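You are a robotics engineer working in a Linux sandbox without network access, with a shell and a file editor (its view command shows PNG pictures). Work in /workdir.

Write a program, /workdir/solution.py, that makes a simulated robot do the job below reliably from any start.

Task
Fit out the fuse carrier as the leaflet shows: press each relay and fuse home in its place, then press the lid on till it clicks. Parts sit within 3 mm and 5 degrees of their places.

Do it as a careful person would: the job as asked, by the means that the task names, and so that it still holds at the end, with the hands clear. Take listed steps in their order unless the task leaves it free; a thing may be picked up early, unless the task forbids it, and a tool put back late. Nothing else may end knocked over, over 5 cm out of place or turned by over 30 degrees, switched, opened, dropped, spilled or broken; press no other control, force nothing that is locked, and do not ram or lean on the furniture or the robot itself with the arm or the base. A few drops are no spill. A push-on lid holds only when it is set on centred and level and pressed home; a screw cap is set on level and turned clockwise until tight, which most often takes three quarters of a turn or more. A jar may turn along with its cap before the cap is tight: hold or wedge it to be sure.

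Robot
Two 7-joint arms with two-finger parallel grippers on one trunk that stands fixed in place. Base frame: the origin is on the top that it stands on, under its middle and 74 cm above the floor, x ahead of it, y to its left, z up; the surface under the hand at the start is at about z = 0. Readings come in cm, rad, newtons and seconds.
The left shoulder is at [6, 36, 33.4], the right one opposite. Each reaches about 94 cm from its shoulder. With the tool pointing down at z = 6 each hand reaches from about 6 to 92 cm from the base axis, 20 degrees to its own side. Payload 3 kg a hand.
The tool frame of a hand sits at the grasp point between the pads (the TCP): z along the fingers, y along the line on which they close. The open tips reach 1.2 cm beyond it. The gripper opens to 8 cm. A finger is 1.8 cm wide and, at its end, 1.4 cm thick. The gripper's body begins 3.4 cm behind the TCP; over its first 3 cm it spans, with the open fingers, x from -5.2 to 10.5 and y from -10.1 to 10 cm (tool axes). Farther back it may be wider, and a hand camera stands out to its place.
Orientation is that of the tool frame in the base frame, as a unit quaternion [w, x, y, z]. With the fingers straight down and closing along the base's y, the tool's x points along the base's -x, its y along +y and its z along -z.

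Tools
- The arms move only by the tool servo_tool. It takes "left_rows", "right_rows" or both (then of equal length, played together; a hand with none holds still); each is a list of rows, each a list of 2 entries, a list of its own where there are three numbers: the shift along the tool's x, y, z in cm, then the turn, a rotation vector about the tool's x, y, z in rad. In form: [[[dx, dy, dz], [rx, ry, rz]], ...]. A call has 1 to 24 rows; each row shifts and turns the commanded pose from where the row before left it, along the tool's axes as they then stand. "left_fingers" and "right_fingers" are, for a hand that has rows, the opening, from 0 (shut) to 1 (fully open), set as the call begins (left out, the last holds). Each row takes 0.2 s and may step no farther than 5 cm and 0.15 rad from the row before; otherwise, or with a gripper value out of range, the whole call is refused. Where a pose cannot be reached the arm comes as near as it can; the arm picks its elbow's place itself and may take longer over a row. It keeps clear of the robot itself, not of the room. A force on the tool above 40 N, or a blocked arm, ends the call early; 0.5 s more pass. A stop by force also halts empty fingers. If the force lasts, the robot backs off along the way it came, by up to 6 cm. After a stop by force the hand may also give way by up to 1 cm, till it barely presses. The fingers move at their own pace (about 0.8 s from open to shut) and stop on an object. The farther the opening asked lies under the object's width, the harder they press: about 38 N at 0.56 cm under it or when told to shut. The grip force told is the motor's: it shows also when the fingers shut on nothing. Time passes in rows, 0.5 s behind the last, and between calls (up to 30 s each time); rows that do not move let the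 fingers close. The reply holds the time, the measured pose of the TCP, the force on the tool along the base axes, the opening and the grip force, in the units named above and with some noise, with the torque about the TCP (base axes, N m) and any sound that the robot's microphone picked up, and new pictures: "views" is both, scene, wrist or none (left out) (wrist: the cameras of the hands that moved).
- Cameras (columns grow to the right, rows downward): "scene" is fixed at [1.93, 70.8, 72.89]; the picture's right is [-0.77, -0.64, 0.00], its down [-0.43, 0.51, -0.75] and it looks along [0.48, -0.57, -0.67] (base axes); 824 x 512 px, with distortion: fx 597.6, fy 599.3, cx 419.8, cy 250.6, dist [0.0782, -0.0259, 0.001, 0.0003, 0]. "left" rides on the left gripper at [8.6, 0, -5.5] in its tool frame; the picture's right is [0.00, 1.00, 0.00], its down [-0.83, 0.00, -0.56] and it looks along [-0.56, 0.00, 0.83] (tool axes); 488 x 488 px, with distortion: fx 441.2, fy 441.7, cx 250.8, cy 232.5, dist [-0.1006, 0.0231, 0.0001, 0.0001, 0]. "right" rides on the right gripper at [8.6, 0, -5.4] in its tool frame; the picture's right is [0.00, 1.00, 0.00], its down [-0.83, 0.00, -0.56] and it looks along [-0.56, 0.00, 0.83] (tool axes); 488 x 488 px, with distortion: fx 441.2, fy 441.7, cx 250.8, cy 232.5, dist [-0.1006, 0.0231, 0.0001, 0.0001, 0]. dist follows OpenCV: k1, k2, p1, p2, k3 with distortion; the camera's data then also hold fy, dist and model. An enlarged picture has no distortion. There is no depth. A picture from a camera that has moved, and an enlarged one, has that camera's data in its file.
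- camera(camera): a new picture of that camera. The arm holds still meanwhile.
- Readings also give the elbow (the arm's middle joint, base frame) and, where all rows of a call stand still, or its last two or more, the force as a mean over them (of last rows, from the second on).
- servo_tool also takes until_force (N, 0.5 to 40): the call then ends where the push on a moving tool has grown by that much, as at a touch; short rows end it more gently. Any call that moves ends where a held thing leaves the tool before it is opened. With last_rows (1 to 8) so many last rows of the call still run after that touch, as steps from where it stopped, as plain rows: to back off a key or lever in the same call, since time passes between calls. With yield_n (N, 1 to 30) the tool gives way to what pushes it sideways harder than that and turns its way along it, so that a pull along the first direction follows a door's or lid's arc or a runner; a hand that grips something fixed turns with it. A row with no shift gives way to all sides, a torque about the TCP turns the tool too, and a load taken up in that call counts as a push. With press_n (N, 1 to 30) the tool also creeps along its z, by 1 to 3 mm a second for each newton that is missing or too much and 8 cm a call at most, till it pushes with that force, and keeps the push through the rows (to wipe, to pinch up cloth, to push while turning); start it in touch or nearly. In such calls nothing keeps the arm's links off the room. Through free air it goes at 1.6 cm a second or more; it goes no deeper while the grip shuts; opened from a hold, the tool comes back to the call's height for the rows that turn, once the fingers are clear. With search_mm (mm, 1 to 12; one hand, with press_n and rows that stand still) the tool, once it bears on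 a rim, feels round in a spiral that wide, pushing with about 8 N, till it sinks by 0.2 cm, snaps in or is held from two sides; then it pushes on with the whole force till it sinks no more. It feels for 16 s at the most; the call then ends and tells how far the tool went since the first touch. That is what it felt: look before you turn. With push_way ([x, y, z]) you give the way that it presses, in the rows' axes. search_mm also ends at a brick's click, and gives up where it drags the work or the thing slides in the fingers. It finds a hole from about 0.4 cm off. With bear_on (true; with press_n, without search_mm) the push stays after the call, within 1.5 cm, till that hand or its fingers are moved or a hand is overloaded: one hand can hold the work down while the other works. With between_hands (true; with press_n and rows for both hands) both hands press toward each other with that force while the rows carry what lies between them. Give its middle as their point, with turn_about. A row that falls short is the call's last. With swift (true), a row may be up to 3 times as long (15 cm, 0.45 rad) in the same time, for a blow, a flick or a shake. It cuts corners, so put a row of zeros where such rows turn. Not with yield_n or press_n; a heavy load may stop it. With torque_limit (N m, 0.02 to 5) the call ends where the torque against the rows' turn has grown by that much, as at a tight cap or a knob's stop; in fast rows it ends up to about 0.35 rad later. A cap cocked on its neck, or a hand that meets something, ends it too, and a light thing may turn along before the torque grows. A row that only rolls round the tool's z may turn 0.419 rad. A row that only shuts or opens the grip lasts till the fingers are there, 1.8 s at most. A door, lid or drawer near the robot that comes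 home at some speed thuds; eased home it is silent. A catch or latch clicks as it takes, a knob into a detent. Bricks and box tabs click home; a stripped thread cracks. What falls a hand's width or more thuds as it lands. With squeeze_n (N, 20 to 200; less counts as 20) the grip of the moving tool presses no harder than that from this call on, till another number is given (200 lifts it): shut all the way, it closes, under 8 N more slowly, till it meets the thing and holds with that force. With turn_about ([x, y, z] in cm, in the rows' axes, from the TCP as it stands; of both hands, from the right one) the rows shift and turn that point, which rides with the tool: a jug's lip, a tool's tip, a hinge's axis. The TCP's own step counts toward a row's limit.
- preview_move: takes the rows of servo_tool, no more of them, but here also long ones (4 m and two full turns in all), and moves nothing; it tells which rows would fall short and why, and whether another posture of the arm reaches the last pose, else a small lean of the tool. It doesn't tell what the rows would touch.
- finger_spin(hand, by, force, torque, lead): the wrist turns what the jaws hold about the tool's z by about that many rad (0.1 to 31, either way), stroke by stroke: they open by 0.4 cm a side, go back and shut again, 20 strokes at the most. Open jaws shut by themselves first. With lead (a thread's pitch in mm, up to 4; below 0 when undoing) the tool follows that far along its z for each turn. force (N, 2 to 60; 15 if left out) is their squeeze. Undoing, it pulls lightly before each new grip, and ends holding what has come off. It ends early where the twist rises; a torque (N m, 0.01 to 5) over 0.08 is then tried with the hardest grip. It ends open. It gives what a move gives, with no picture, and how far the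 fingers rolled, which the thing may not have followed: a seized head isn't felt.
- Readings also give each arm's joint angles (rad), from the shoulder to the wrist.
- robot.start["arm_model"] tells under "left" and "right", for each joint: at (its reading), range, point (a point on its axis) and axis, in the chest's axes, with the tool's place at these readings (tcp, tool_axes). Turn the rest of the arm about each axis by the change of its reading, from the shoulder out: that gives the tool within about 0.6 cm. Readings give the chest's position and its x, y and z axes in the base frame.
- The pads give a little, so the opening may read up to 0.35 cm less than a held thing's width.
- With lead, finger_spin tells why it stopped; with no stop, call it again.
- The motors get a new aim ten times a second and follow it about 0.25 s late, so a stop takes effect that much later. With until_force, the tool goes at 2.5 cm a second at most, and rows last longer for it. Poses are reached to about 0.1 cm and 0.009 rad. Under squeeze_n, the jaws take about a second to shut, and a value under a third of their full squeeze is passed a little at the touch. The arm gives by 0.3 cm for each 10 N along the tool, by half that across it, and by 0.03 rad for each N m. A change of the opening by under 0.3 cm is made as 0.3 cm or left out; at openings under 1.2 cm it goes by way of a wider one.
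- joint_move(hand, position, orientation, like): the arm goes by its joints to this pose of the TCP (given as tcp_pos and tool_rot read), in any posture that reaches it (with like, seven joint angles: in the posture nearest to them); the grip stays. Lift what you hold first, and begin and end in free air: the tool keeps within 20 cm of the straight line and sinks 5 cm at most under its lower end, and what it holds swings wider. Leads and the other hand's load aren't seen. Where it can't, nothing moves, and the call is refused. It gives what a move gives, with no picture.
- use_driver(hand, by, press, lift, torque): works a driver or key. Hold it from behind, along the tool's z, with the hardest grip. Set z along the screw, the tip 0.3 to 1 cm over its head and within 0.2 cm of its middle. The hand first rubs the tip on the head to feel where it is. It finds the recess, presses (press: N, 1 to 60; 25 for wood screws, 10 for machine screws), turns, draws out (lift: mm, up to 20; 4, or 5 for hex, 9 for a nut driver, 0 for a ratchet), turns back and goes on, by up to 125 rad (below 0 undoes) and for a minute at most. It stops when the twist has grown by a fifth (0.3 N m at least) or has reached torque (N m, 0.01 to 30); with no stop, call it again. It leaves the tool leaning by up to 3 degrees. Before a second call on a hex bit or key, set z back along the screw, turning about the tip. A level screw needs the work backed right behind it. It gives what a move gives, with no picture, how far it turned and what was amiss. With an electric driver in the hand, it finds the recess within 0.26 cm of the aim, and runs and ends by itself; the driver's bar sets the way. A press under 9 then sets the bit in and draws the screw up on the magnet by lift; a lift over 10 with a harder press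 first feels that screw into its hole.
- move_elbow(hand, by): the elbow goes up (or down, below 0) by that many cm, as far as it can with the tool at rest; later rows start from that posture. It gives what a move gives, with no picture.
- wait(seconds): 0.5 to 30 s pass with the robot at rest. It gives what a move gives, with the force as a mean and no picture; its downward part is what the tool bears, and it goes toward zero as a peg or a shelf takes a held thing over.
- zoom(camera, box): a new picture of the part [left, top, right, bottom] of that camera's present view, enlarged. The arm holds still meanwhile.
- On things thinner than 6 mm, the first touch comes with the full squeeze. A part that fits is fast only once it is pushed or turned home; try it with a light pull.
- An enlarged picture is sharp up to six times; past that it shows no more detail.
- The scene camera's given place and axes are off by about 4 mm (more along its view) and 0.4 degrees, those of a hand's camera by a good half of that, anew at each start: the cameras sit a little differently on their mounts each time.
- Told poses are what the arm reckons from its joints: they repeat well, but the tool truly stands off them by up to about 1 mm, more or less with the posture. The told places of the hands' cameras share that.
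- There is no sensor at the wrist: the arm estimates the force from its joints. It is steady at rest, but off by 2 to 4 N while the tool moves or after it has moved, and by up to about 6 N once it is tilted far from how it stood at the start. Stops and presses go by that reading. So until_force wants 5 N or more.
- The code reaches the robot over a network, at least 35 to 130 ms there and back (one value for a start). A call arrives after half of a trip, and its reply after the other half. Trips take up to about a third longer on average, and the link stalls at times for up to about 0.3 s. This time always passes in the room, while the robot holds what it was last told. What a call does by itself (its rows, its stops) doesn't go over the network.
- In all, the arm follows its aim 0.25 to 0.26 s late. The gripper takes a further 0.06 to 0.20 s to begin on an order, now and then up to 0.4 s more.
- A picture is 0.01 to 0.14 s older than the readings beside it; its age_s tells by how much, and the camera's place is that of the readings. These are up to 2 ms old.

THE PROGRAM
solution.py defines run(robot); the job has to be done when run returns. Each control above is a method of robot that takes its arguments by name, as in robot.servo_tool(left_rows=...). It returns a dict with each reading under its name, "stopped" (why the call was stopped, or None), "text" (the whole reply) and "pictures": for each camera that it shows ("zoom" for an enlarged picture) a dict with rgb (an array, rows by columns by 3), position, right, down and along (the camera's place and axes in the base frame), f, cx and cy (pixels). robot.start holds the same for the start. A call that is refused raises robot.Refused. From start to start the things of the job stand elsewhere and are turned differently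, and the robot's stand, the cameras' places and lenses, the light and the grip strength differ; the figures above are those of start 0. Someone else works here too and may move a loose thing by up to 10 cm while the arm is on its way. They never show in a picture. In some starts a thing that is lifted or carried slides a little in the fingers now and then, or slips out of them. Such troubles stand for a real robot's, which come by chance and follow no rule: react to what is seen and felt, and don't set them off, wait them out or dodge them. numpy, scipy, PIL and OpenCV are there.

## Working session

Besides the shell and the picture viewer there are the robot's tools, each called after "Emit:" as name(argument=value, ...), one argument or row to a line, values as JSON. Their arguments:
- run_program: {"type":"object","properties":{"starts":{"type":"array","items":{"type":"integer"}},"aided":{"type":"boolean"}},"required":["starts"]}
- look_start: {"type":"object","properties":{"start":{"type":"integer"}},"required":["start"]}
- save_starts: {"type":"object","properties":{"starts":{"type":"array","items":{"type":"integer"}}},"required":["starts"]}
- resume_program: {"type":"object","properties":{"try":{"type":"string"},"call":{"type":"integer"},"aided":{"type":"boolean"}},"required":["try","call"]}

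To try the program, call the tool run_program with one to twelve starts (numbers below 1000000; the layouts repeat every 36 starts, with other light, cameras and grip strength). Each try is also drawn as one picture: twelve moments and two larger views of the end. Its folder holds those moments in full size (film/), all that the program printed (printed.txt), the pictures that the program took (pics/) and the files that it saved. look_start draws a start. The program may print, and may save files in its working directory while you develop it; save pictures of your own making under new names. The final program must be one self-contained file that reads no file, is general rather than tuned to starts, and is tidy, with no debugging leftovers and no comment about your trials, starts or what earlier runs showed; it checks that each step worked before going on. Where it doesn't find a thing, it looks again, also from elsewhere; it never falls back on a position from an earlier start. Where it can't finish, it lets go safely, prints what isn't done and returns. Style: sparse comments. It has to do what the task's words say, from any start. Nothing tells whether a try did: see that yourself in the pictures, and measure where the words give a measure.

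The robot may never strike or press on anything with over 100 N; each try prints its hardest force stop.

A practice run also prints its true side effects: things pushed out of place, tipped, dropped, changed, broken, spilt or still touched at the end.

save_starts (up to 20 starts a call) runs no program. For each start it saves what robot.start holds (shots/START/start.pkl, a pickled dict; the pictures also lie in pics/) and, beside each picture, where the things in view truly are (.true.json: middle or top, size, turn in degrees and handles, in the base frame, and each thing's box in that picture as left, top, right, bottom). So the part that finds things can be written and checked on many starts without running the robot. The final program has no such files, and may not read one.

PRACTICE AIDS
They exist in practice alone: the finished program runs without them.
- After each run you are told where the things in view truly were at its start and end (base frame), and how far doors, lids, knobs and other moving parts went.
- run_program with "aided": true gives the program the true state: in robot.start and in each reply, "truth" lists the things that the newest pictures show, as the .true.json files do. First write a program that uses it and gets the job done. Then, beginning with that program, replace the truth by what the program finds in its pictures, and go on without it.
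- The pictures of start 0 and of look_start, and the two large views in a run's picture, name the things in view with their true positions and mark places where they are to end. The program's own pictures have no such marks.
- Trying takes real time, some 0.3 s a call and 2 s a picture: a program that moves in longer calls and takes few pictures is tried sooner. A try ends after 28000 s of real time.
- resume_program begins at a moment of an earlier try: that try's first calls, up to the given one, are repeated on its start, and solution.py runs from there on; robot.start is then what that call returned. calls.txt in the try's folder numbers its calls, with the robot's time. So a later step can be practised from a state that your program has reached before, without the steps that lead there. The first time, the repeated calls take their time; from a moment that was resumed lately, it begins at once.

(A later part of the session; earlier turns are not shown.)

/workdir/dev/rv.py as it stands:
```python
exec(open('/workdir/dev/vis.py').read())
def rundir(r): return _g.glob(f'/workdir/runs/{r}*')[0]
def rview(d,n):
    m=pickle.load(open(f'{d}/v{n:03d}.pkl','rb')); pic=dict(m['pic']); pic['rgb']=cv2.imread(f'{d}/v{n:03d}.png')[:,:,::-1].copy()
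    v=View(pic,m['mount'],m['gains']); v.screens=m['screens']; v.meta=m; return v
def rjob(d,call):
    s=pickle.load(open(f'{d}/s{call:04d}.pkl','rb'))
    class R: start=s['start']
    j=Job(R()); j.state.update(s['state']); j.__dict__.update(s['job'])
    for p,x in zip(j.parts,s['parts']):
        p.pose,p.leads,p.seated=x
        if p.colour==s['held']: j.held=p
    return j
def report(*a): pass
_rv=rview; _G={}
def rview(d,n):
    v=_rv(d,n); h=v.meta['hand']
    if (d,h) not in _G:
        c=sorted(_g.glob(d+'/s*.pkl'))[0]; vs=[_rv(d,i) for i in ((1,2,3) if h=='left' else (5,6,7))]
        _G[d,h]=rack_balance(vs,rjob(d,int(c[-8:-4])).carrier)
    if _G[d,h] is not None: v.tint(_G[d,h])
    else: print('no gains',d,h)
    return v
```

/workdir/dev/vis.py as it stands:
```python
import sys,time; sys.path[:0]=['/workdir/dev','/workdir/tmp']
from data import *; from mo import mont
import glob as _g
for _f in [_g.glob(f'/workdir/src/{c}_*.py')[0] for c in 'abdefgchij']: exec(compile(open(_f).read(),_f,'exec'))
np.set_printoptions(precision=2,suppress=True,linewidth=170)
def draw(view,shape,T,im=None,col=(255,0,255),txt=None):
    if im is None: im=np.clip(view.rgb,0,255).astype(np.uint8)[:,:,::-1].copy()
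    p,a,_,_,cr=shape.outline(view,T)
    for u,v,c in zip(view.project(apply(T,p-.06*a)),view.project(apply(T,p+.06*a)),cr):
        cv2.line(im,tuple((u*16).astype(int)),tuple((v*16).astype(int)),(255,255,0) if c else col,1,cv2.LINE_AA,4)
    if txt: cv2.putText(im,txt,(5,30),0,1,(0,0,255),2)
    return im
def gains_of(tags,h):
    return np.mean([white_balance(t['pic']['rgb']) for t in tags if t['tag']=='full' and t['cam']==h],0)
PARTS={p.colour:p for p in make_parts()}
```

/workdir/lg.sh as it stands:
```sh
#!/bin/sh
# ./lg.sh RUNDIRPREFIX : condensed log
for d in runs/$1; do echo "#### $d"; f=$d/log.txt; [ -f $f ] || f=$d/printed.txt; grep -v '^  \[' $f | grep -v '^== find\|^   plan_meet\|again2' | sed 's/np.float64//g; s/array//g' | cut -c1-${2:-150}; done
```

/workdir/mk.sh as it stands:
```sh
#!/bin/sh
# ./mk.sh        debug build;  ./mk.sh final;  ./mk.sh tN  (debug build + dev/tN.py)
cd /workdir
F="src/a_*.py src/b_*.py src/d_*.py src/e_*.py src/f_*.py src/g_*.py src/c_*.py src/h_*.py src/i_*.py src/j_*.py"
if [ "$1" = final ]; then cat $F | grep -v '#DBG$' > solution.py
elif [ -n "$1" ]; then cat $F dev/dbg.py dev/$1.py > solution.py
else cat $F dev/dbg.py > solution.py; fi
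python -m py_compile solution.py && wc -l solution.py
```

```bash
cd /workdir && cat src/h_scout.py src/i_plan.py
```

```text
# ---------------------------------------------------------------- finding things

SURVEY = [(37, 6), (19, 20), (37, 39)]
SEARCH = [(30, 0), (42, 22), (42, -22), (16, 16), (16, -16), (26, 44), (26, -44), (46, 44), (46, -44),
          (3, 15), (3, -15), (12, 56), (12, -56), (58, 30), (58, -30), (36, 64), (36, -64)]
SURE, LIKELY = 0.62, 0.42
PARKED = np.array([-2.1, 0, 1.2, 2.0, 0, 1.7, 0])


class Scout(Rig):
    """Finds the things on the bench and keeps track of them."""

    def __init__(self, robot):
        super().__init__(robot)
        self.parts = make_parts()
        self.carrier = self.lid = self.holder = self.held = self.grasp = None
        self.sights = []

    def supports(self):
        return self.things['carrier'] + self.things['racks'] + self.things.get('lid', [])[:1]

    def socket(self, part):
        return self.carrier @ part.seat

    def socketed(self, part):
        """Whether the part was last seen with its pins in its socket."""
        if part.pose is None:
            return False
        off = inv(self.socket(part)) @ part.pose
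        return (np.abs(off[:3, 3]) < (0.4, 0.4, 0.8)).all() and min(gap_between(off, way)[1] for way in part.twins) < 10

    def note_carrier(self, T):
        self.carrier = T
        self.things.update(carrier=carrier_solids(T), racks=rack_solids(T), wall=wall_solids(flat(*T[:2, 3])))

    def note_lid(self, T):
        self.lid = T
        self.things['lid'] = [] if T is None else lid_solids(T)

    def note(self, part, T, leads=()):
        part.pose, part.leads = T, list(leads) if T is None else [apply(T, part.middle)]
        rough = [block(pose(lead), (-2.2, -2.2, -1.5), (2.2, 2.2, part.half[0])) for lead in part.leads[:1]]
        self.things[part.name] = rough if T is None else part.solids(T)

    def park(self, hand):
        """Swings the arm out to its side, with the shoulder's housing turned away from the bench's middle."""
        goal = self.chain[hand].tool(PARKED)[0]
        if gap_between(self.tool(hand), goal)[0] > 3:
            try:
                self.travel(hand, goal, like=PARKED)
            except Setback:
                self.travel(hand, goal)

    def aimed(self, hand, point, away, yaw, pitch):
        """The tool pose from which the camera has the point a little above the middle of its picture."""
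        T = hand_down((0, 0, 0), yaw, pitch)
        return pose(point - apply(T @ self.camera[hand], (0, -0.08 * away, away))) @ T

    def watch(self, point, away):
        """Brings a camera to where it sees the point, from another side than lately; returns its hand."""
        around = point + np.array([(x, y, 0) for x in (-1.3, 0, 1.3) for y in (-1.3, 0, 1.3)])
        screens = [solid for solid in self.scenery()[1:] if distance(point, solid) > 0]
        choices = []
        for hand, yaw, pitch in itertools.product(HANDS, range(0, 360, 30), (8, 25)):
            goal = self.aimed(hand, point, away, yaw, pitch)
            eye = apply(goal, self.camera[hand][:3, 3])
            cost = (6 * hidden(around, eye, screens).mean() + 0.02 * pitch + 0.02 * np.linalg.norm(goal[:3, 3] - self.tool(hand)[:3, 3])
                    + 3 * sum(np.linalg.norm(eye - old) < 0.4 * away for old in self.sights))
            for _, strain in itertools.islice(self.options(hand, goal, solids=self.scenery(), count=2), 1):
                choices.append((cost + strain, hand, goal, eye))
        for _, hand, goal, eye in sorted(choices, key=lambda choice: choice[0])[:3]:
            try:
                self.park(OTHER[hand])
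                self.travel(hand, goal)
                self.sights.append(eye)
                return hand
            except Setback as setback:
                print(setback)
        return None

    def overview(self, hand):
        """Views of this hand's half of the bench; its camera's place is calibrated on the way."""
        views = []
        for x, y in SURVEY:
            try:
                self.park(OTHER[hand])
                self.travel(hand, self.aimed(hand, np.array([x, SIDE[hand] * y, 0]), 48, 0, 30))
            except Setback as setback:
                print(setback)
            if not views:
                self.mount[hand] = pose(find_mount(self.look(hand), self.tool(hand), self.gap(hand)))
                self.fingers(hand, 0)
            views.append(self.look(hand))
        return views

    def survey(self):
        """Finds the carrier, the leaflet, the lid and about where the parts are."""
        for hand in HANDS:
            x, _, z = self.tool(hand)[:3, 3]
            self.line(hand, shift(min(52 - x, 0), 0, max(40 - z, 0.1)) @ self.tool(hand), gap=6.4)
        overviews = {hand: self.overview(hand) for hand in HANDS}
        views = overviews['left'] + overviews['right']
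        carrier, leaflet = CARRIER_WORDS.search(views, CARRIER_TOP), find_leaflet(views)
        for x, y in SEARCH:
            if carrier is not None and leaflet is not None:
                break
            hand = self.watch(np.array([x, y, 0.0]), 52)
            views += [self.look(hand)] if hand else []
            carrier = CARRIER_WORDS.search(views[-1:], CARRIER_TOP) if carrier is None else carrier
            leaflet = find_leaflet(views) if leaflet is None else leaflet
        if carrier is None:
            raise DeadEnd('the carrier was not found')
        self.note_carrier(carrier)
        self.things['leaflet'] = [] if leaflet is None else leaflet_solids(leaflet)
        self.note_lid(LID_WORDS.search(views, LID_TOP))
        self.clutter = 5.0
        for hand in HANDS:
            gains = rack_balance(overviews[hand], carrier)
            if gains is not None:
                self.tints[hand] = 4 * [gains]
                for view in overviews[hand]:
                    view.tint(gains)
        for view in views:
            view.screens += self.things['leaflet']
            for part in self.parts:
                self.glimpse(part, view)
        if self.lid is None:
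            self.note_lid(LID_WORDS.search(views, LID_TOP, 3))
            self.find_lid()

    def glimpse(self, part, view, keen=False):
        """Updates about where the part may be; returns the spots that this view offers."""
        screens, view.screens = view.screens, [s for s in view.screens if not any(s is own for own in self.things.get(part.name, ()))]
        spots = [spot for spot in part.spots(view, self.supports(), keen) if distance(spot, bench_solid(self.carrier)) < 0]
        if part.pose is None or not any(np.linalg.norm(spot - part.leads[0]) < 2 for spot in spots):
            unseen = [lead for lead in part.leads if not view.shows(lead + np.r_[np.eye(3), -np.eye(3)[:2]], 8).all()]
            if part.pose is None or not unseen:
                self.note(part, None, spots[:2] + unseen + spots[2:])
        view.screens = screens
        return spots

    def examine(self, hand, part, spots, bar=SURE, keen=False):
        """Looks closely at the spots till the part is at one of them with a rating above the bar."""
        for spot in spots[:3]:
            view = self.look(hand, spot, 3.6, skip=[part.name])
            pixels = sorted(part.blobs(view, keen), key=lambda p: np.linalg.norm(p - view.project(spot)))
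            fits = [part.locate(view, pixel, self.supports()) for pixel in pixels[:1 + keen]]
            if np.linalg.norm(spot - apply(self.socket(part), part.middle)) < 3:
                fits.append(part.in_socket(view, self.socket(part)))
            fits = [fit for fit in fits if min(distance(apply(fit[0], part.middle), solid) for solid in self.fixtures) > 0]
            T, rating = max(fits, key=lambda fit: fit[1], default=(None, 0))
            T is None or report('examine', self, part, view, T, rating)  #DBG
            if rating > bar:
                self.note(part, T)
                part.view = view
                return True
            if part.pose is None:
                rest = [lead for lead in part.leads if np.linalg.norm(lead - spot) > 2]
                self.note(part, None, rest + [spot] * bool(rating > LIKELY))
        return False

    def check_lid(self, view):
        """Follows the lid, should it have been moved."""
        view.screens = [s for s in view.screens if not any(s is own for own in self.things['lid'])]
        known = self.lid is not None
        if known and LID_WORDS.match(view, self.lid, 0.7, 0.15, (-2, 0, 2))[0] > 0.55:
            return
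        found = LID_WORDS.search([view], LID_TOP)
        if found is not None or (known and view.shows(apply(self.lid, LID_WORDS.words[:, :3] * [1, 1, 0] + 0.1 * Z), 15).all()):
            self.note_lid(found)

    def find_lid(self):
        """Measures where the lid lies now; tells whether it was found."""
        self.sights, places = [], [np.array([x, y, LID_TOP]) for x, y in SEARCH]
        last = self.carrier[:3, 3] if self.lid is None else self.lid[:3, 3]
        places = [last] + sorted(places, key=lambda place: np.linalg.norm(place - last))
        for tries in range(len(places) + 4):
            close = self.lid is not None and tries % 3 < 2
            hand = self.watch(self.lid[:3, 3], 30) if close else self.watch(places.pop(0) if places else last, 48)
            if hand:
                view = self.look(hand, skip=['lid'])
                self.check_lid(view)
                if self.lid is not None and self.read_lid(view):
                    return True
        return False

    def read_lid(self, view):
        T = LID_WORDS.match(view, self.lid, 1.0, 0.08, np.arange(-3, 3.1))[1]
        view.screens += lid_solids(T)[1:]
        T, count = LID_WORDS.read(view, T, near(self.lid, (1, 1, 0.15), (0.4, 0.4, 4)))
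        print('   lid', count, T[:3, 3], np.degrees(rotvec(T)))  #DBG
        if count >= 4:
            self.note_lid(T)
        return count >= 4

    def find(self, part):
        """Measures where the part and its neighbours lie now."""
        self.sights, places = [], [(np.array([x, y, 1.0]), 44) for x, y in SEARCH * 2]
        last = part.leads[0] if part.leads else self.carrier[:3, 3]
        places.sort(key=lambda place: np.linalg.norm(place[0] - last))
        places = [(last, 40)] + places[::2] + places[1::2]
        for tries in range(len(places) + 4):
            point, away = (part.leads[0], 28) if part.leads and tries % 3 < 2 else places.pop(0) if places else (last, 28)
            hand = self.watch(point, away)
            if hand is None:
                continue
            if self.gap(hand) > 1:
                self.fingers(hand, 0)
            view = self.look(hand)
            self.check_lid(view)
            spots = {other: self.glimpse(other, view, other is part and tries > 0) for other in self.parts if not other.seated}
            if self.examine(hand, part, spots.pop(part), SURE if tries < 3 else LIKELY, tries > 0):
                for other in spots:
                    self.examine(hand, other, [spot for spot in spots[other] if np.linalg.norm(spot - part.leads[0]) < 14])
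                return
        raise DeadEnd(f'the {part.name} was not found')


# ---------------------------------------------------------------- planning

Pick = collections.namedtuple('Pick', 'cost hand goal back width opening move', defaults=[np.zeros(3)])
Drag = collections.namedtuple('Drag', 'cost hand goal back move opening')
DETOUR = 3.0


def crowding(gap):
    """The cost of passing obstacles by that gap."""
    return np.interp(gap, (0.15, 0.3, 0.6, 1.2), (3.0, 1.5, 0.5, 0.0))


def descents(goals, ways):
    """For each goal, poses along its way up from it, the last being 7 cm higher."""
    paths = np.repeat(goals[:, None], 6, 1)
    paths[..., :3, 3] += (ways / ways[:, 2:])[:, None] * np.array([0, 0.7, 1.5, 2.7, 4.5, 7])[:, None]
    return paths


def way_of(plan):
    """The tool's poses from above a loose part down to it, along the bench if it is dragged, and up again."""
    down, end = steps_between(plan.back, plan.goal, 3), pose(plan.move) @ plan.goal
    return down + steps_between(plan.goal, end, 3) + [shift(z=7) @ end] if plan.move.any() else down


class Planner(Scout):
    """Chooses grips and places that keep both arms clear of everything."""

    def __init__(self, robot):
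        super().__init__(robot)
        self.failures = []

    def strain(self, hand, start, end, gap, skip=()):
        """How awkward the best posture is for a straight move of the hand, or None if there is none."""
        options = self.options(hand, start, steps_between(start, end, 3), self.scenery(skip), hand_balls(gap), count=4)
        return min((strain for _, strain in itertools.islice(options, 2)), default=None)

    def shyness(self, hand, goal):
        """A cost for poses like those that have failed."""
        gaps = [gap_between(goal, failed) for other, failed in self.failures if other == hand]
        return sum(0.2 + 2.3 * np.exp(-(degrees / 16) ** 2) for cm, degrees in gaps if cm < 2.5)

    def seating_cost(self, hand, part, grip, width):
        """The cost of pressing the part in with the tool at that pose in its frame, or None if that cannot be done."""
        goal = self.socket(part) @ grip
        way = np.array([shift(z=z) @ goal for z in (0, 1, 2.5, 4.5)])
        gap = hand_clearance(way, hand_balls(width + 0.3), self.scenery([part.name])).min()
        strain = self.strain(hand, way[-1], goal, width, [part.name]) if gap > 0.1 and grip[2, 2] < -0.8 else None
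        return None if strain is None else strain + 0.3 * crowding(gap) + self.shyness(hand, goal)

    def takeover(self, giver, part, grip, width, known):
        """The best grip for the other hand on a part that the giver holds with its tool at that pose in the part's frame."""
        apart = np.full(len(part.grips), -1.0)
        for opening in {taker.opening for taker in part.grips}:
            some = [i for i, taker in enumerate(part.grips) if taker.opening == opening]
            apart[some] = hands_apart(grip, width, [part.grips[i].pose for i in some], opening)
        costs = np.array([taker.cost for taker in part.grips]) + 1.5 * crowding(apart + 0.3)
        best = None
        for i in [i for i in np.argsort(costs) if apart[i] > 0.25][:40]:
            if best and costs[i] > best.cost:
                break
            taker, key = part.grips[i], (giver, i)
            if key not in known:
                known[key] = self.seating_cost(OTHER[giver], part, taker.pose, taker.width)
            if known[key] is not None and (not best or costs[i] + known[key] < best.cost):
                best = taker._replace(cost=costs[i] + known[key])
        return best

    def clear_picks(self, part):
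        """Yields grips on the loose part that the hand can come down to, the best first."""
        costs, grips, sizes = pick_grips(part)
        body = hand_balls(3)[64:]
        looms = (grips[:, 2, :3] @ body[:, :3].T + body[:, 3]).max(1) + grips[:, 2, 3] - part.height
        upright = (grips[:, 2, 2] < -0.9) & (grips[:, 2, 3] > 1.6)
        direct = (looms < 2.9) | upright
        costs = costs + DETOUR * ~direct
        order, heap = np.argsort(costs), []
        solids = [solid for solid in self.scenery([part.name])[1:] if distance(part.leads[0], solid) < 32]
        for batch in np.array_split(order, len(order) // 500 + 1):
            while heap and heap[0][0] < costs[batch[0]]:
                yield heapq.heappop(heap)[2:]
            for opening in np.unique(sizes[batch, 1]):
                balls, some = hand_balls(opening), batch[sizes[batch, 1] == opening]
                goals = part.pose @ grips[some]
                clear = ((hand_clearance(goals, balls, solids) > 0.15) & (hand_clearance(goals, balls[64:], [TABLE]) > 0.6)
                         & (hand_clearance(goals, balls[:64], part.solids(part.pose)) > 0.1))
                some, goals = some[clear], goals[clear]
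                for j, ways in enumerate((-goals[:, :3, 2], np.tile(Z, (len(goals), 1))) if len(some) else ()):
                    paths = descents(goals, ways)
                    gaps = hand_clearance(paths, balls, solids).min(1)
                    gaps[hand_clearance(paths[:, 1:4], balls[:64], part.solids(part.pose)).min(1) < 0.1] = 0
                    for i, path, gap in zip(some[gaps > 0.15], paths[gaps > 0.15], gaps[gaps > 0.15]):
                        cost = costs[i] + crowding(gap) + 0.05 * j
                        heapq.heappush(heap, (cost, (i, j), Pick(cost, None, path[0], path[-1], *sizes[i]), direct[i], upright[i]))
        while heap:
            yield heapq.heappop(heap)[2:]

    def plan_pick(self, part, hands=HANDS):
        """The best way to pick the part up, or None."""
        best, strains, seatings, known, checks = None, {}, {}, {}, 0
        for pick, direct, upright in self.clear_picks(part):
            if len(strains) > 240 or (best and (pick.cost > best.cost - 0.4 or checks > 24)):
                break
            for hand in hands:
                key = hand, tuple(pick.goal[:3, :3].round(2).ravel()), tuple(pick.back[:2, 3].round() // 3)
                if key not in strains:
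                    strains[key] = self.strain(hand, pick.back, pick.goal, pick.opening, [part.name])
                if strains[key] is None:
                    continue
                cost, grip = pick.cost + strains[key] + self.shyness(hand, pick.goal), inv(part.pose) @ pick.goal
                cost += 0.03 * min(gap_between(self.tool(hand), pick.goal)[1], 25) * (len(hands) == 1)
                if upright:
                    key += (round(grip[2, 3], 1),)
                    if key not in seatings:
                        seatings[key] = self.seating_cost(hand, part, grip, pick.width)
                    cost += 2 * DETOUR if seatings[key] is None else seatings[key] - 1
                elif direct and (not best or cost < best.cost):
                    taker = self.takeover(hand, part, grip, pick.width, known)
                    cost, checks = cost + (min(0.6 * taker.cost - 1, DETOUR) if taker else DETOUR), checks + 1
                if not best or cost < best.cost:
                    best = pick._replace(cost=cost, hand=hand)
        return best

    def plan_meeting(self, giver, part, taker):
        """A pose for the part in free air where both hands hold it at ease, and the giver's posture."""
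        grip, side, best = inv(self.grasp), SIDE[giver], (np.inf, None, None)
        across = grip[:2, 2] if np.linalg.norm(grip[:2, 2]) > 0.3 else grip[:2, 0]
        facing = turn(Z, -90 * side - heading(across))
        low = [block(BASE, (-99, -99, 0), (99, 99, self.clutter + 1))]
        for tilt, (x, y, z), yaw in itertools.product((30, 15, 50, 75), ((27, 0, 19), (33, 0, 22), (24, -9, 21), (24, 9, 21), (30, 0, 32)), (-30, 0, -55)):
            T = flat(x, y, yaw * side, z) @ turn(X, tilt * side) @ facing
            goal, other = T @ grip, T @ taker.pose
            for q, strain in itertools.islice(self.options(giver, goal, [goal @ shift(z=-3), goal @ shift(z=-7)], self.scenery() + low, count=3), 1):
                solids = self.scenery() + low + self.arm_solids(giver, q)
                for _, more in itertools.islice(self.options(OTHER[giver], other @ shift(z=-7), [other @ shift(z=-3), other], solids,
                                                             hand_balls(taker.opening), count=3), 1):
                    cost = strain + more + 0.03 * z + self.shyness(giver, goal)
                    best = min(best, (cost, T, q), key=lambda choice: choice[0])
        return best[1:]

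    def plan_put_down(self, hand, part):
        """A tool pose that lays the held part on a free patch of the bench, from where it is easy to take."""
        rests = [rest @ way for rest in part.rests for way in part.turns]
        rest = min(rests, key=lambda T: (T @ inv(self.grasp))[2, 2] - 0.35 * (abs(T[2, 2]) < 0.5 and part.half @ np.abs(T[2, :2]) < 1.45))
        rest = shift(*-apply(rest, part.middle)[:2], 0.05 - apply(rest, part.corners)[:, 2].min()) @ rest
        laying = rest @ inv(self.grasp)
        laying[2, 3] += max(0.1 - hand_clearance(laying, hand_balls(self.gap(hand) + 1.5), [TABLE]), 0)
        retake = hand_down((0, 0, 1.7), heading(rest[:3, 2]), -15)
        solids, here, choices = self.scenery([part.name])[1:], self.tool(hand)[:2, 3], []
        for x, y in itertools.product(range(12, 50, 3), self.carrier[1, 3] + np.arange(-48, 49, 3)):
            room = min(distance(np.array([x, y, 1.0]), solid) for solid in solids)
            if room > 3.5:
                spots = np.array([flat(x, y, yaw) for yaw in range(0, 360, 30)])
                gaps, later = (hand_clearance(spots @ T, hand_balls(5), solids) for T in (laying, retake))
                costs = (0.02 * np.linalg.norm(here - (x, y)) + 0.03 * abs(x - 34) + 0.4 * max(5.5 - room, 0)
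                         + crowding(0.4 * gaps) + 2 * crowding(0.4 * later))
                choices += list(zip(costs[gaps > 0.8], spots[gaps > 0.8]))
        best, found = (np.inf, None), 0
        for cost, spot in sorted(choices, key=lambda choice: choice[0]):
            if found > 40 or cost > best[0] - 1:
                break
            strain = self.strain(hand, shift(z=7) @ spot @ laying, spot @ laying, 5)
            found += strain is not None
            if strain is not None and cost + strain < best[0]:
                again = [self.strain(other, shift(z=7) @ spot @ retake, spot @ retake, 5) for other in HANDS]
                cost += strain + min((s for s in again if s is not None), default=9) + self.shyness(hand, spot @ laying)
                best = min(best, (cost, spot @ laying), key=lambda choice: choice[0])
        return best[1]

    def plan_push(self, point):
        """The hand and its pose for pushing straight down with the tool at that point."""
        best = np.inf, None
        for hand, yaw in itertools.product(HANDS, range(0, 360, 45)):
            goal = hand_down(point, yaw)
            strain = self.strain(hand, shift(z=5) @ goal, goal, 0)
            if strain is not None:
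                cost = strain + np.dot(gap_between(self.tool(hand), goal), (0.02, 0.003)) + self.shyness(hand, goal)
                best = min(best, (cost, (hand, goal)), key=lambda choice: choice[0])
        if best[1] is None:
            raise Setback('no hand can push there')
        return best[1]

    def drag_moves(self, part, solids):
        """Shifts along the bench, by direction and length, and the cost of ending there; it is infinite where the part is blocked."""
        shifts = np.array([[pose(turn(Z, angle)[:3, 0] * length) for length in np.arange(1, 22.1, 1.5)] for angle in range(0, 360, 15)])
        room = hand_clearance(shifts @ part.pose, np.c_[part.skin, np.zeros(len(part.skin))], solids)
        free = np.minimum.accumulate(room, 1) > min(part.room(part.pose, solids), 0.5) - 0.12
        lying = part.levelled(part.pose)
        yaw = heading(lying[:3, 2 if abs(lying[2, 2]) < 0.5 else 0])
        retakes = np.array([hand_down((*part.leads[0][:2], 1.65), yaw + side, pitch) for side in (0, 180) for pitch in (-15, 0, 25)])
        ease = (hand_clearance(shifts[free][:, None] @ retakes, hand_balls(4.5), solids) - [0, 0.1, 0.3, 0.1, 0.1, 0.3]).max(1)
        moves, costs = shifts[free][:, :3, 3], np.full(free.shape, np.inf)
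        ends = part.leads[0] + moves
        costs[free] = (np.interp(ease, (-3, 0.3, 0.6, 1.2, 2.4), (16, 9, 3, 1, 0)) + 0.15 * np.linalg.norm(moves, axis=1)
                       + np.maximum(8 - ends[:, 0], 0) + 3 * np.maximum(np.abs(ends - self.carrier[:3, 3])[:, 1] - 52, 0)
                       + 0.3 * crowding(room[free]))
        costs[:, 0] += 6
        return shifts, costs - 0.3 * np.minimum(room[:, :1], 1) + np.minimum(np.cumsum(room < 0.12, 1), 5)

    def drag_grips(self, part, solids):
        """Yields poses with the shut fingertips on the part, and poses from which to come down to them; the best first."""
        T, sizes = part.pose, np.array([*part.half, part.height / 2])
        up = np.abs(T[2, :3]).argmax()
        top = part.middle + np.sign(T[2, up]) * sizes * BASE[up, :3]
        plain = list(itertools.product(range(0, 360, 10), (0, -8, -16, -24, 15, 25, 35), (0, -12, 12), *3 * [(0,)]))
        odd = np.random.default_rng(0).uniform((0, -34, -28, -1, -1, -1), (360, 56, 28, 1, 1, 1), (60000, 6))
        angles, offsets = np.hsplit(np.r_[plain, odd], 2)
        offsets = np.clip(1.1 * offsets, -0.72, 0.72) * sizes * (np.arange(3) != up)
        goals = np.tile(BASE, (len(angles), 1, 1))
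        goals[:, :3, :3] = Rotation.from_euler('ZYX', angles + [0, 180, 0], degrees=True).as_matrix()
        corners = np.c_[np.clip(angles[:, 1:] / 6, -1, 1) * [-0.8, 1.2], np.full(len(angles), TIP)]
        goals[:, :3, 3] = apply(T, top + offsets) - np.einsum('nij,nj->ni', goals[:, :3, :3], corners)
        costs = np.abs(angles) @ [0, 0.03, 0.1] + 1.4 * np.linalg.norm(offsets, axis=1)
        balls, heap, sink = hand_balls(0), [], shift(z=2 * sizes[up] - apply(T, top)[2])
        for some in np.array_split(np.argsort(costs), len(costs) // 600):
            while heap and heap[0][0] < costs[some[0]]:
                yield heapq.heappop(heap)[2:]
            above = hand_clearance(sink @ goals[some], balls[64:], [TABLE])
            clear = (above > 0.3) & (hand_clearance(goals[some], balls, solids) > 0.2)
            some, above = some[clear], above[clear]
            for j, ways in enumerate((np.tile(Z, (len(some), 1)), -goals[some, :3, 2])) if len(some) else ():
                paths = descents(goals[some], ways)
                gaps = hand_clearance(paths, balls, solids).min(1)
                totals = costs[some] + 0.1 * j + crowding(gaps) + 0.4 * crowding(above)
                for i, cost, path in zip(some[gaps > 0.2], totals[gaps > 0.2], paths[gaps > 0.2]):
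                    heapq.heappush(heap, (cost, (i, j), cost, path[0], path[-1]))
        while heap:
            yield heapq.heappop(heap)[2:]

    def plan_drag(self, part, hands=HANDS):
        """The best way to slide the part into the open under the shut fingertips, or None."""
        solids = [solid for solid in self.scenery([part.name])[1:] if distance(part.leads[0], solid) < 48]
        shifts, ends = self.drag_moves(part, solids)
        free, best, tried = np.isfinite(ends), None, set()
        for cost, goal, back in self.drag_grips(part, solids):
            key = tuple((goal[:2, :3] * 7).round().ravel())
            if not free.any() or len(tried) > 450 or (best and cost + ends.min() + len(tried) / 80 > best.cost - 0.4):
                break
            able = [hand for hand in hands if key not in tried and self.strain(hand, back, goal, 0, [part.name]) is not None]
            tried.add(key)
            if not able:
                continue
            gaps = np.zeros(free.shape)
            gaps[free] = hand_clearance(shifts[free] @ goal, hand_balls(0), solids)
            gaps = np.minimum.accumulate(gaps, 1)
            costs = np.where(gaps > 0.2, cost + ends + 0.5 * crowding(gaps), np.inf)
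            for i in np.argsort(costs.min(1))[:3]:
                end, total = shifts[i, costs[i].argmin()] @ goal, costs[i].min()
                if total > (best.cost if best else 99) or hand_clearance(descents(end[None], Z[None]), hand_balls(0), solids).min() < 0.2:
                    continue
                drag = Drag(total, None, goal, back, end[:3, 3] - goal[:3, 3], 0)
                for hand in able:
                    for _, strain in itertools.islice(self.options(hand, back, way_of(drag), solids, hand_balls(0), count=4), 1):
                        strain += self.shyness(hand, goal) + 0.02 * min(gap_between(self.tool(hand), goal)[1], 40)
                        if not best or total + strain < best.cost:
                            best = drag._replace(cost=total + strain, hand=hand)
        return best
```

```bash
cd /workdir && export OMP_NUM_THREADS=1 && ./mk.sh && python tmp/l4.py; ./lg.sh 031_start33 170 | head -90
```

```text
2332 solution.py
[[-0.31 -0.87 -0.38 39.7 ]
 [-0.55  0.49 -0.68 42.19]
 [ 0.77 -0.   -0.63  3.64]
 [ 0.    0.    0.    1.  ]]
[ 1.59  0.03  0.5   2.89  0.06  1.1  -0.09] [[ 0.38  0.86  0.33 -2.72]
 [ 0.51 -0.5   0.7  23.42]
 [ 0.77 -0.1  -0.63  9.22]
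 [ 0.    0.    0.    1.  ]]
[(array([ 0.26,  0.36, -0.67,  2.4 ,  0.68,  1.37,  0.12]), np.float64(0.6215107808405751)), (array([-0.28,  0.28, -0.14,  2.42,  0.54,  1.28,  0.24]), np.float64(0.7063153769362918)), (array([-0.87,  0.3 ,  0.43,  2.43,  0.4 ,  1.21,  0.36]), np.float64(0.9497059571932513)), (array([ 0.78,  0.76, -1.2 ,  2.36,  0.96,  1.69, -0.12]), np.float64(1.018121041474764)), (array([-1.4 ,  0.46,  0.93,  2.45,  0.16,  1.14,  0.56]), np.float64(1.298747811298764)), (array([ 0.93,  1.3 , -1.42,  2.31,  1.22,  2.13, -0.32]), np.float64(1.3921008694389894)), (array([-1.78,  0.94,  1.24,  2.44, -0.36,  1.19,  1.  ]), np.float64(1.659339624460343)), (array([ 1.33, -1.04, -1.88,  2.43, -0.45,  1.23,  1.08]), np.float64(1.7165791992126156))]
88 45
start [(np.int64(61), 'clutter', 0.18), (np.int64(7), 'standL', 0.8), (np.int64(4), 'standL', 1.67)]
   [-8.74 23.42 13.21] 0.17 0.8 [('clutter', 0.18), ('standL', 0.8)]
   [-2.74 23.42 13.21] 0.18 0.8 [('clutter', 0.18), ('standL', 0.8)]
   [-5.16 19.94 13.45] 0.19 -0.4 [('post', -0.39), ('clutter', 0.18)]
   [ 0.91 20.81 13.2 ] 0.22 -1.7 [('post', -1.7), ('clutter', 0.18)]
   [-2.74 23.42 15.21] 0.27 0.8 [('clutter', 0.18), ('standL', 0.8)]
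   [ 5.77 17.34 18.51] 0.33 -6.1 [('post', -6.12), ('clutter', 0.18)]
   [-2.74 23.42 18.21] 0.36 1.7 [('clutter', 0.18), ('standL', 0.8)]
   [-7.38 13.65 18.1 ] 0.38 -6.7 [('post', -6.68), ('clutter', 0.18)]
   [-8.38 15.29 19.11] 0.4 -5.0 [('post', -5.04), ('clutter', 0.18)]
   [ 6.34  3.42 22.72] 0.42 -2.5 [('post', -6.46), ('clutter', 0.18)]
   [13.06 12.12 26.49] 0.52 -2.4 [('post', -6.43), ('clutter', 0.18)]
   [-4.73 19.24 13.02] 0.55 -0.9 [('post', -0.93), ('clutter', 0.18)]
end [(np.int64(61), 'clutter', 1.75), (np.int64(0), 'table', 5.0), (np.int64(2), 'post', 5.0)]
   [41.97 46.24 14.44] 0.12 5.0 [('clutter', 1.75), ('standL', 5.0)]
   [43.87 42.95 14.89] 0.13 5.0 [('clutter', 1.75), ('standL', 5.0)]
   [39.7  42.19 16.64] 0.2 5.0 [('clutter', 1.75), ('standL', 5.0)]
   [38.65 37.61 14.37] 0.2 5.0 [('clutter', 1.75), ('standL', 5.0)]
   [38.54 33.19 12.88] 0.31 -0.5 [('leaflet', -0.47), ('clutter', 1.75)]
   [45.   51.64 19.51] 0.33 5.0 [('clutter', 1.75), ('standL', 5.0)]
   [49.44 43.97 20.54] 0.34 2.8 [('clutter', 1.75), ('wall', 2.83)]
   [39.7  42.19 24.64] 0.42 5.0 [('clutter', 1.75), ('standL', 5.0)]
   [43.98 21.96 15.14] 0.43 -2.7 [('leaflet', -2.8), ('leaflet', -2.22)]
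   [37.24 31.5  19.35] 0.52 4.0 [('clutter', 1.75), ('leaflet', 4.02)]
   [39.7  42.19 32.64] 0.53 5.0 [('clutter', 1.75), ('standL', 5.0)]
   [39.7  42.19 36.64] 0.6 5.0 [('clutter', 1.75), ('standL', 5.0)]
1.8 None
2.5 None
3.3 None
#### runs/031_start33
== survey
-- call 30
   #9 examine yellow r0.99 [ 3.92 20.14  1.41] tilt 91 | err [ 0.02 -0.06  0.01] tilt 90
== pick_up yellow FUEL relay
   plan_pick 2.7s ('left', (7.6), ([ 3.27, 19.58,  2.72]), 44, (4.4))
   #10 again yellow r0.91 [ 3.91 20.17  1.32] tilt 90 | err [ 0.01 -0.03 -0.08] tilt 90
   plan_pick 2.5s ('left', (7.6), ([ 3.27, 19.62,  2.66]), 43, (4.4))
-- call 49
Trying again: the yellow FUEL relay has slipped out
-- call 50
   #12 examine yellow r0.82 [-1.47 25.39  1.39] tilt 91 | err [ 0.03 -0.01 -0.01] tilt 90
== pick_up yellow FUEL relay
   plan_pick 1.8s ('left', (10.0), ([-2.77, 23.44,  2.24]), 51, (4.4))
   plan_drag 6.8s ('left', (12.4), ([11.26, -6.5 ,  0.  ]), ([-0.25,  0.75, -0.61]))
   #13 again yellow r0.96 [-1.46 25.44  1.41] tilt 91 | err [0.04 0.04 0.01] tilt 90
   plan_pick 1.3s ('left', (9.3), ([-2.76, 23.47,  2.29]), 51, (4.4))
-- call 66
   #14 held yellow r0.37 [-1.85 25.28  7.14] tilt 90 | err [0.45 0.68 0.44] tilt 33 | slid [ 0.03 -1.23  0.32] [-0.22 -0.43  0.  ]
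== put_down yellow FUEL relay
   plan_put_down 0.9s 
Trying again: the left arm could not travel: no clear way
-- call 70
   #15 held yellow r0.50 [-1.84 25.29  7.04] tilt 90 | err [0.46 0.69 0.34] tilt 33 | slid [ 0.01 -0.1  -0.01] [-0.24 -0.18 -0.01]
== put_down yellow FUEL relay
   plan_put_down 0.9s 
Trying again: the left arm could not travel: no clear way
-- call 74
   #16 held yellow r0.51 [-1.84 25.28  7.02] tilt 90 | err [0.46 0.68 0.32] tilt 33 | slid [ 0.01 -0.02  0.01] [-0.11 -0.08  0.03]
== put_down yellow FUEL relay
   plan_put_down 0.9s 
Trying again: the left arm could not travel: no clear way
-- call 78
   #17 held yellow r0.51 [-1.84 25.29  7.02] tilt 90 | err [0.46 0.69 0.32] tilt 33 | slid [-0.   -0.   -0.01] [-0.05  0.01 -0.02]
== put_down yellow FUEL relay
   plan_put_down 1.0s 
Trying again: the left arm could not travel: no clear way
-- call 82
== put_down yellow FUEL relay
   plan_put_down 1.0s 
Trying again: the left arm could not travel: no clear way
-- call 84
== put_down yellow FUEL relay
   plan_put_down 1.1s 
Trying again: the left arm could not travel: no clear way
-- call 86
== put_down yellow FUEL relay
   plan_put_down 1.2s 
Trying again: the left arm could not travel: no clear way
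-- call 88
== put_down yellow FUEL relay
   plan_put_down 1.2s 
Trying again: the left arm could not travel: no clear way
-- call 90
== put_down yellow FUEL relay
   plan_put_down 1.1s 
Trying again: the left arm could not travel: no clear way
-- call 92
== put_down yellow FUEL relay
   plan_put_down 1.3s 
Trying again: the left arm could not travel: no clear way
-- call 94
Giving up: dev: spinning
== put_down yellow FUEL relay
   plan_put_down 1.3s 
the left arm could not travel: no clear way
== put_down yellow FUEL relay
   plan_put_down 1.3s 
the left arm could not travel: no clear way
== put_down yellow FUEL relay
   plan_put_down 1.2s 
the left arm could not travel: no clear way
the left arm could not travel: no clear way
Not fitted: yellow FUEL relay, green FAN relay, grey HORN relay, blue 60 A fuse, red 50 A fuse, orange 40 A fuse, lid
```

```bash
cd /workdir && cat dev/dbg.py dev/rv.py res.sh; ls runs/031_start33 | head -50; sed -n 30,90p runs/031_start33/calls.txt | cut -c1-200
```

```text
import pickle, os, time
np.set_printoptions(precision=2, suppress=True, linewidth=170)
import builtins
LOG = open('log.txt', 'w')
def print(*a, **k):
    builtins.print(*a, file=LOG, flush=True, **k)
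    s = ' '.join(map(str, a))
    if s.startswith(('Trying again', 'Giving up', 'Not fitted', 'All parts')): builtins.print(s.replace('Trying again: ', '')[:70])
    if 'passed its limit' in s: builtins.print('FS', s[:40])
PICS = []
TRUTH = {}
CALLS = [0]
def trace(rig, name, a, o):
    CALLS[0] += 1
    for t in o.get('truth') or []: TRUTH[t['name']] = t
    if name == 'preview_move' and 'fall short' in o['text'] and ('no clear' in o['text'] or sum(len(v) for v in a.values()) > 1): print('   PV', o['text'][:300])
    if name in ('zoom', 'camera', 'preview_move', 'wait'): return
    hs = [h for h in HANDS if h + '_rows' in a or a.get('hand') == h] or HANDS
    kw = {k.split('_')[0] if 'fing' not in k else 'f': (round(float(v), 2)) for k, v in a.items() if not k.endswith('_rows') and k not in ('hand', 'position', 'orientation', 'like', 'push_way')}
    snd = [l for l in o['text'].split('\n') if l.strip() and not l.startswith(('left_', 'right_', 'time_s', 'stops so far', 'chest', 'left joints', 'right joints', 'stopped'))]
    for h in hs:
        print(f"  [{o['time_s']:.0f}] {name[:2]} {h[0]} {kw or ''}", o[h + '_tcp_pos'], 'F', o[h + '_force'], 'g', o[h + '_finger_gap'], (o['stopped'] or '')[:90], '|'.join(snd)[:300])
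def seen(rig, hand, picture, view):
    view.n = len(PICS); PICS.append(None)
    view.meta = dict(hand=hand, tool=rig.tool(hand), gap=rig.gap(hand), mount=rig.mount[hand], gains=np.mean(rig.tints[hand] or [1.0], 0), screens=view.screens, pic={k: v for k, v in picture.items() if k != 'rgb'})
    cv2.imwrite(f'v{view.n:03d}.png', picture['rgb'][:, :, ::-1]); pickle.dump(view.meta, open(f'v{view.n:03d}.pkl', 'wb'))
def report(tag, job, part, view, T, rating):
    im = np.clip(view.rgb, 0, 255).astype(np.uint8)[:, :, ::-1].copy()
    p, a, _, _, cr = part.shape.outline(view, T)
    for u, v, c in zip(view.project(apply(T, p - .06 * a)), view.project(apply(T, p + .06 * a)), cr):
        cv2.line(im, tuple((u * 16).astype(int)), tuple((v * 16).astype(int)), (255, 255, 0) if c else (255, 0, 255), 1, cv2.LINE_AA, 4)
    cv2.putText(im, f'{view.n} {tag} {rating:.2f}', (5, 34), 0, 1.2, (0, 0, 255), 3)
    cv2.imwrite(f'r{view.n:03d}_{tag}.jpg', im)
    pickle.dump(dict(tag=tag, colour=part.colour, T=T, rating=rating, grasp=job.grasp, pose=part.pose, truth=[t for n, t in TRUTH.items() if n.startswith(part.colour)]), open(f'r{view.n:03d}_{tag}.pkl', 'wb'))
    c = apply(T, [0, 0, (part.height - part.pins) / 2]); tr = [t for n, t in TRUTH.items() if n.startswith(part.colour)]
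    s = f"   #{view.n} {tag} {part.colour} r{rating:.2f} {c} tilt {np.degrees(np.arccos(T[2, 2])):.0f}"
    if tr: s += f" | err {c - tr[0]['centre']} tilt {tr[0]['tilt']}"
    if job.holder and tag == 'held':
        D = inv(job.grasp) @ inv(job.tool(job.holder)) @ T; s += f" | slid {D[:3, 3]} {np.degrees(rotvec(D))}"
    print(s)
def _wrap(cls, name):
    f = getattr(cls, name)
    def g(self, *a, **k):
        t = time.process_time()
        if not name.startswith('plan'): print(f'== {name}', *[x.name for x in a if hasattr(x, 'name')])
        r = f(self, *a, **k)
        if name == 'plan_pick': print(f'   plan_pick {time.process_time() - t:.1f}s', r and (r.hand, round(r.cost, 1), r.goal[:3, 3], round(np.degrees(np.arccos(-r.goal[2, 2]))), round(r.opening, 1)))
        elif name.startswith('plan'): print(f'   {name} {time.process_time() - t:.1f}s', (r.hand, round(r.cost, 1), r.move, r.goal[:3, 2]) if name == 'plan_drag' and r else '')
        return r
    setattr(cls, name, g)
for _n in 'survey find press_home put_lid_back pick_up drag put_down hand_over insert take_lid press_lid plan_pick plan_drag plan_meeting plan_put_down'.split(): _wrap(Job, _n)

KEEP = 'things carrier lid holder grasp width mount tints camera load exits clutter failures lid_home closed sights trail'.split()
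def snapshot(job):
    st = {k: v for k, v in job.robot.start.items() if k not in ('pictures', 'text', 'truth')}
    st['pictures'] = {h: {k: (v if k != 'rgb' else np.zeros((len(v), 1))) for k, v in job.lens[h].items()} for h in HANDS}
    d = dict(start=st, state={k: v for k, v in job.state.items() if k not in ('pictures', 'text', 'truth')}, job={k: getattr(job, k) for k in KEEP},
             parts=[(p.pose, p.leads, p.seated) for p in job.parts], held=job.held and job.held.colour, calls=CALLS[0], pics=len(PICS))
    pickle.dump(d, open(f's{CALLS[0]:04d}.pkl', 'wb')); print(f'-- call {CALLS[0]}')
class Proxy:
    def __init__(s, r, start): s.r = r; s.start = start
    def __getattr__(s, k): return getattr(s.r, k)
def restore(robot, d):
    j = Job(Proxy(robot, d['start'])); j.state.update(d['state']); j.__dict__.update(d['job'])
    for p, x in zip(j.parts, d['parts']):
        p.pose, p.leads, p.seated = x
        if p.colour == d['held']: j.held = p
    CALLS[0] = d['calls']; PICS[:] = [None] * d['pics']
    return j

PATIENCE = 2000
_call = Rig.call
def _capped(self, name, **a):
    if self.state['time_s'] > 2600: raise SystemError('dev cap')
    return _call(self, name, **a)
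Rig.call = _capped
_fit = Job.fit
def _fit2(self, part):
    self._t0 = self.state['time_s']; return _fit(self, part)
Job.fit = _fit2
_snap = snapshot
def snapshot(job):
    _snap(job); job._n = getattr(job, '_n', [])[-12:] + [job.state['time_s']]
    if len(job._n) > 12 and job._n[-1] - job._n[0] < 60: raise DeadEnd('dev: spinning')
exec(open('/workdir/dev/vis.py').read())
def rundir(r): return _g.glob(f'/workdir/runs/{r}*')[0]
def rview(d,n):
    m=pickle.load(open(f'{d}/v{n:03d}.pkl','rb')); pic=dict(m['pic']); pic['rgb']=cv2.imread(f'{d}/v{n:03d}.png')[:,:,::-1].copy()
    v=View(pic,m['mount'],m['gains']); v.screens=m['screens']; v.meta=m; return v
def rjob(d,call):
    s=pickle.load(open(f'{d}/s{call:04d}.pkl','rb'))
    class R: start=s['start']
    j=Job(R()); j.state.update(s['state']); j.__dict__.update(s['job'])
    for p,x in zip(j.parts,s['parts']):
        p.pose,p.leads,p.seated=x
        if p.colour==s['held']: j.held=p
    return j
def report(*a): pass
_rv=rview; _G={}
def rview(d,n):
    v=_rv(d,n); h=v.meta['hand']
    if (d,h) not in _G:
        c=sorted(_g.glob(d+'/s*.pkl'))[0]; vs=[_rv(d,i) for i in ((1,2,3) if h=='left' else (5,6,7))]
        _G[d,h]=rack_balance(vs,rjob(d,int(c[-8:-4])).carrier)
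    if _G[d,h] is not None: v.tint(_G[d,h])
    else: print('no gains',d,h)
    return v
#!/bin/sh
# ./res.sh RUN CALL [tN]: build that resumes from snapshot; dev/tN.py may define go(job)
cd /workdir
python - "$@" <<'X'
import sys,glob,base64,zlib
f=glob.glob(f'runs/{int(sys.argv[1]):03d}_*/s{int(sys.argv[2]):04d}.pkl'); f=[x for x in f if len(sys.argv)<5 or sys.argv[4] in x]; print(f); assert len(f)==1
b=base64.b64encode(zlib.compress(open(f[0],'rb').read())).decode()
open('dev/_res.py','w').write(f"BLOB={b!r}\nimport base64,zlib\ndef go(job):\n    try: job.close()\n    except (Setback, DeadEnd) as e: print('Giving up',e)\n    job.finish()\n"+(open(f'dev/{sys.argv[3]}.py').read() if len(sys.argv)>3 and sys.argv[3]!='-' else '')+"\ndef run(robot):\n    go(restore(robot,pickle.loads(zlib.decompress(base64.b64decode(BLOB)))))\n")
X
./mk.sh _res
calls.txt
film
film.png
log.txt
pics
printed.txt
r009_examine.jpg
r009_examine.pkl
r010_again.jpg
r010_again.pkl
r010_again2.jpg
r010_again2.pkl
r012_examine.jpg
r012_examine.pkl
r013_again.jpg
r013_again.pkl
r013_again2.jpg
r013_again2.pkl
r014_held.jpg
r014_held.pkl
r015_held.jpg
r015_held.pkl
r016_held.jpg
r016_held.pkl
r017_held.jpg
r017_held.pkl
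s0030.pkl
s0049.pkl
s0050.pkl
s0066.pkl
s0070.pkl
s0074.pkl
s0078.pkl
s0082.pkl
s0084.pkl
s0086.pkl
s0088.pkl
s0090.pkl
s0092.pkl
s0094.pkl
solution.py
v000.pkl
v000.png
v001.pkl
v001.png
v002.pkl
v002.png
v003.pkl
v003.png
v004.pkl
30 31.9 s zoom
31 39.7 s preview_move
32 43.8 s joint_move
33 43.8 s preview_move
34 48.9 s joint_move
35 52.3 s joint_move
36 54.4 s joint_move
37 54.5 s zoom
38 55.5 s zoom
39 59.8 s servo_tool
40 59.9 s preview_move
41 60.0 s preview_move
42 61.8 s joint_move
43 63.3 s joint_move
44 63.3 s zoom
45 66.7 s servo_tool
46 66.8 s preview_move
47 70.2 s servo_tool
48 71.7 s servo_tool
49 72.9 s servo_tool
50 74.0 s wait
51 74.2 s preview_move
52 76.0 s joint_move
53 77.8 s joint_move
54 77.9 s zoom
55 78.9 s zoom
56 89.2 s servo_tool
57 89.3 s preview_move
58 89.4 s preview_move
59 91.5 s joint_move
60 92.9 s joint_move
61 93.0 s zoom
62 95.2 s servo_tool
63 95.3 s preview_move
64 98.7 s servo_tool
65 100.4 s servo_tool
66 101.3 s servo_tool
67 102.4 s wait
68 102.5 s zoom
69 103.8 s preview_move
70 103.8 s preview_move
71 107.5 s wait
72 107.6 s zoom
73 108.9 s preview_move
74 109.0 s preview_move
75 113.8 s wait
76 113.9 s zoom
77 115.2 s preview_move
78 115.2 s preview_move
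79 122.2 s wait
80 122.2 s zoom
81 123.6 s preview_move
82 123.7 s preview_move
83 127.7 s preview_move
84 127.8 s preview_move
85 133.0 s preview_move
86 133.1 s preview_move
87 138.4 s preview_move
88 138.5 s preview_move
89 144.1 s preview_move
90 144.2 s preview_move
```

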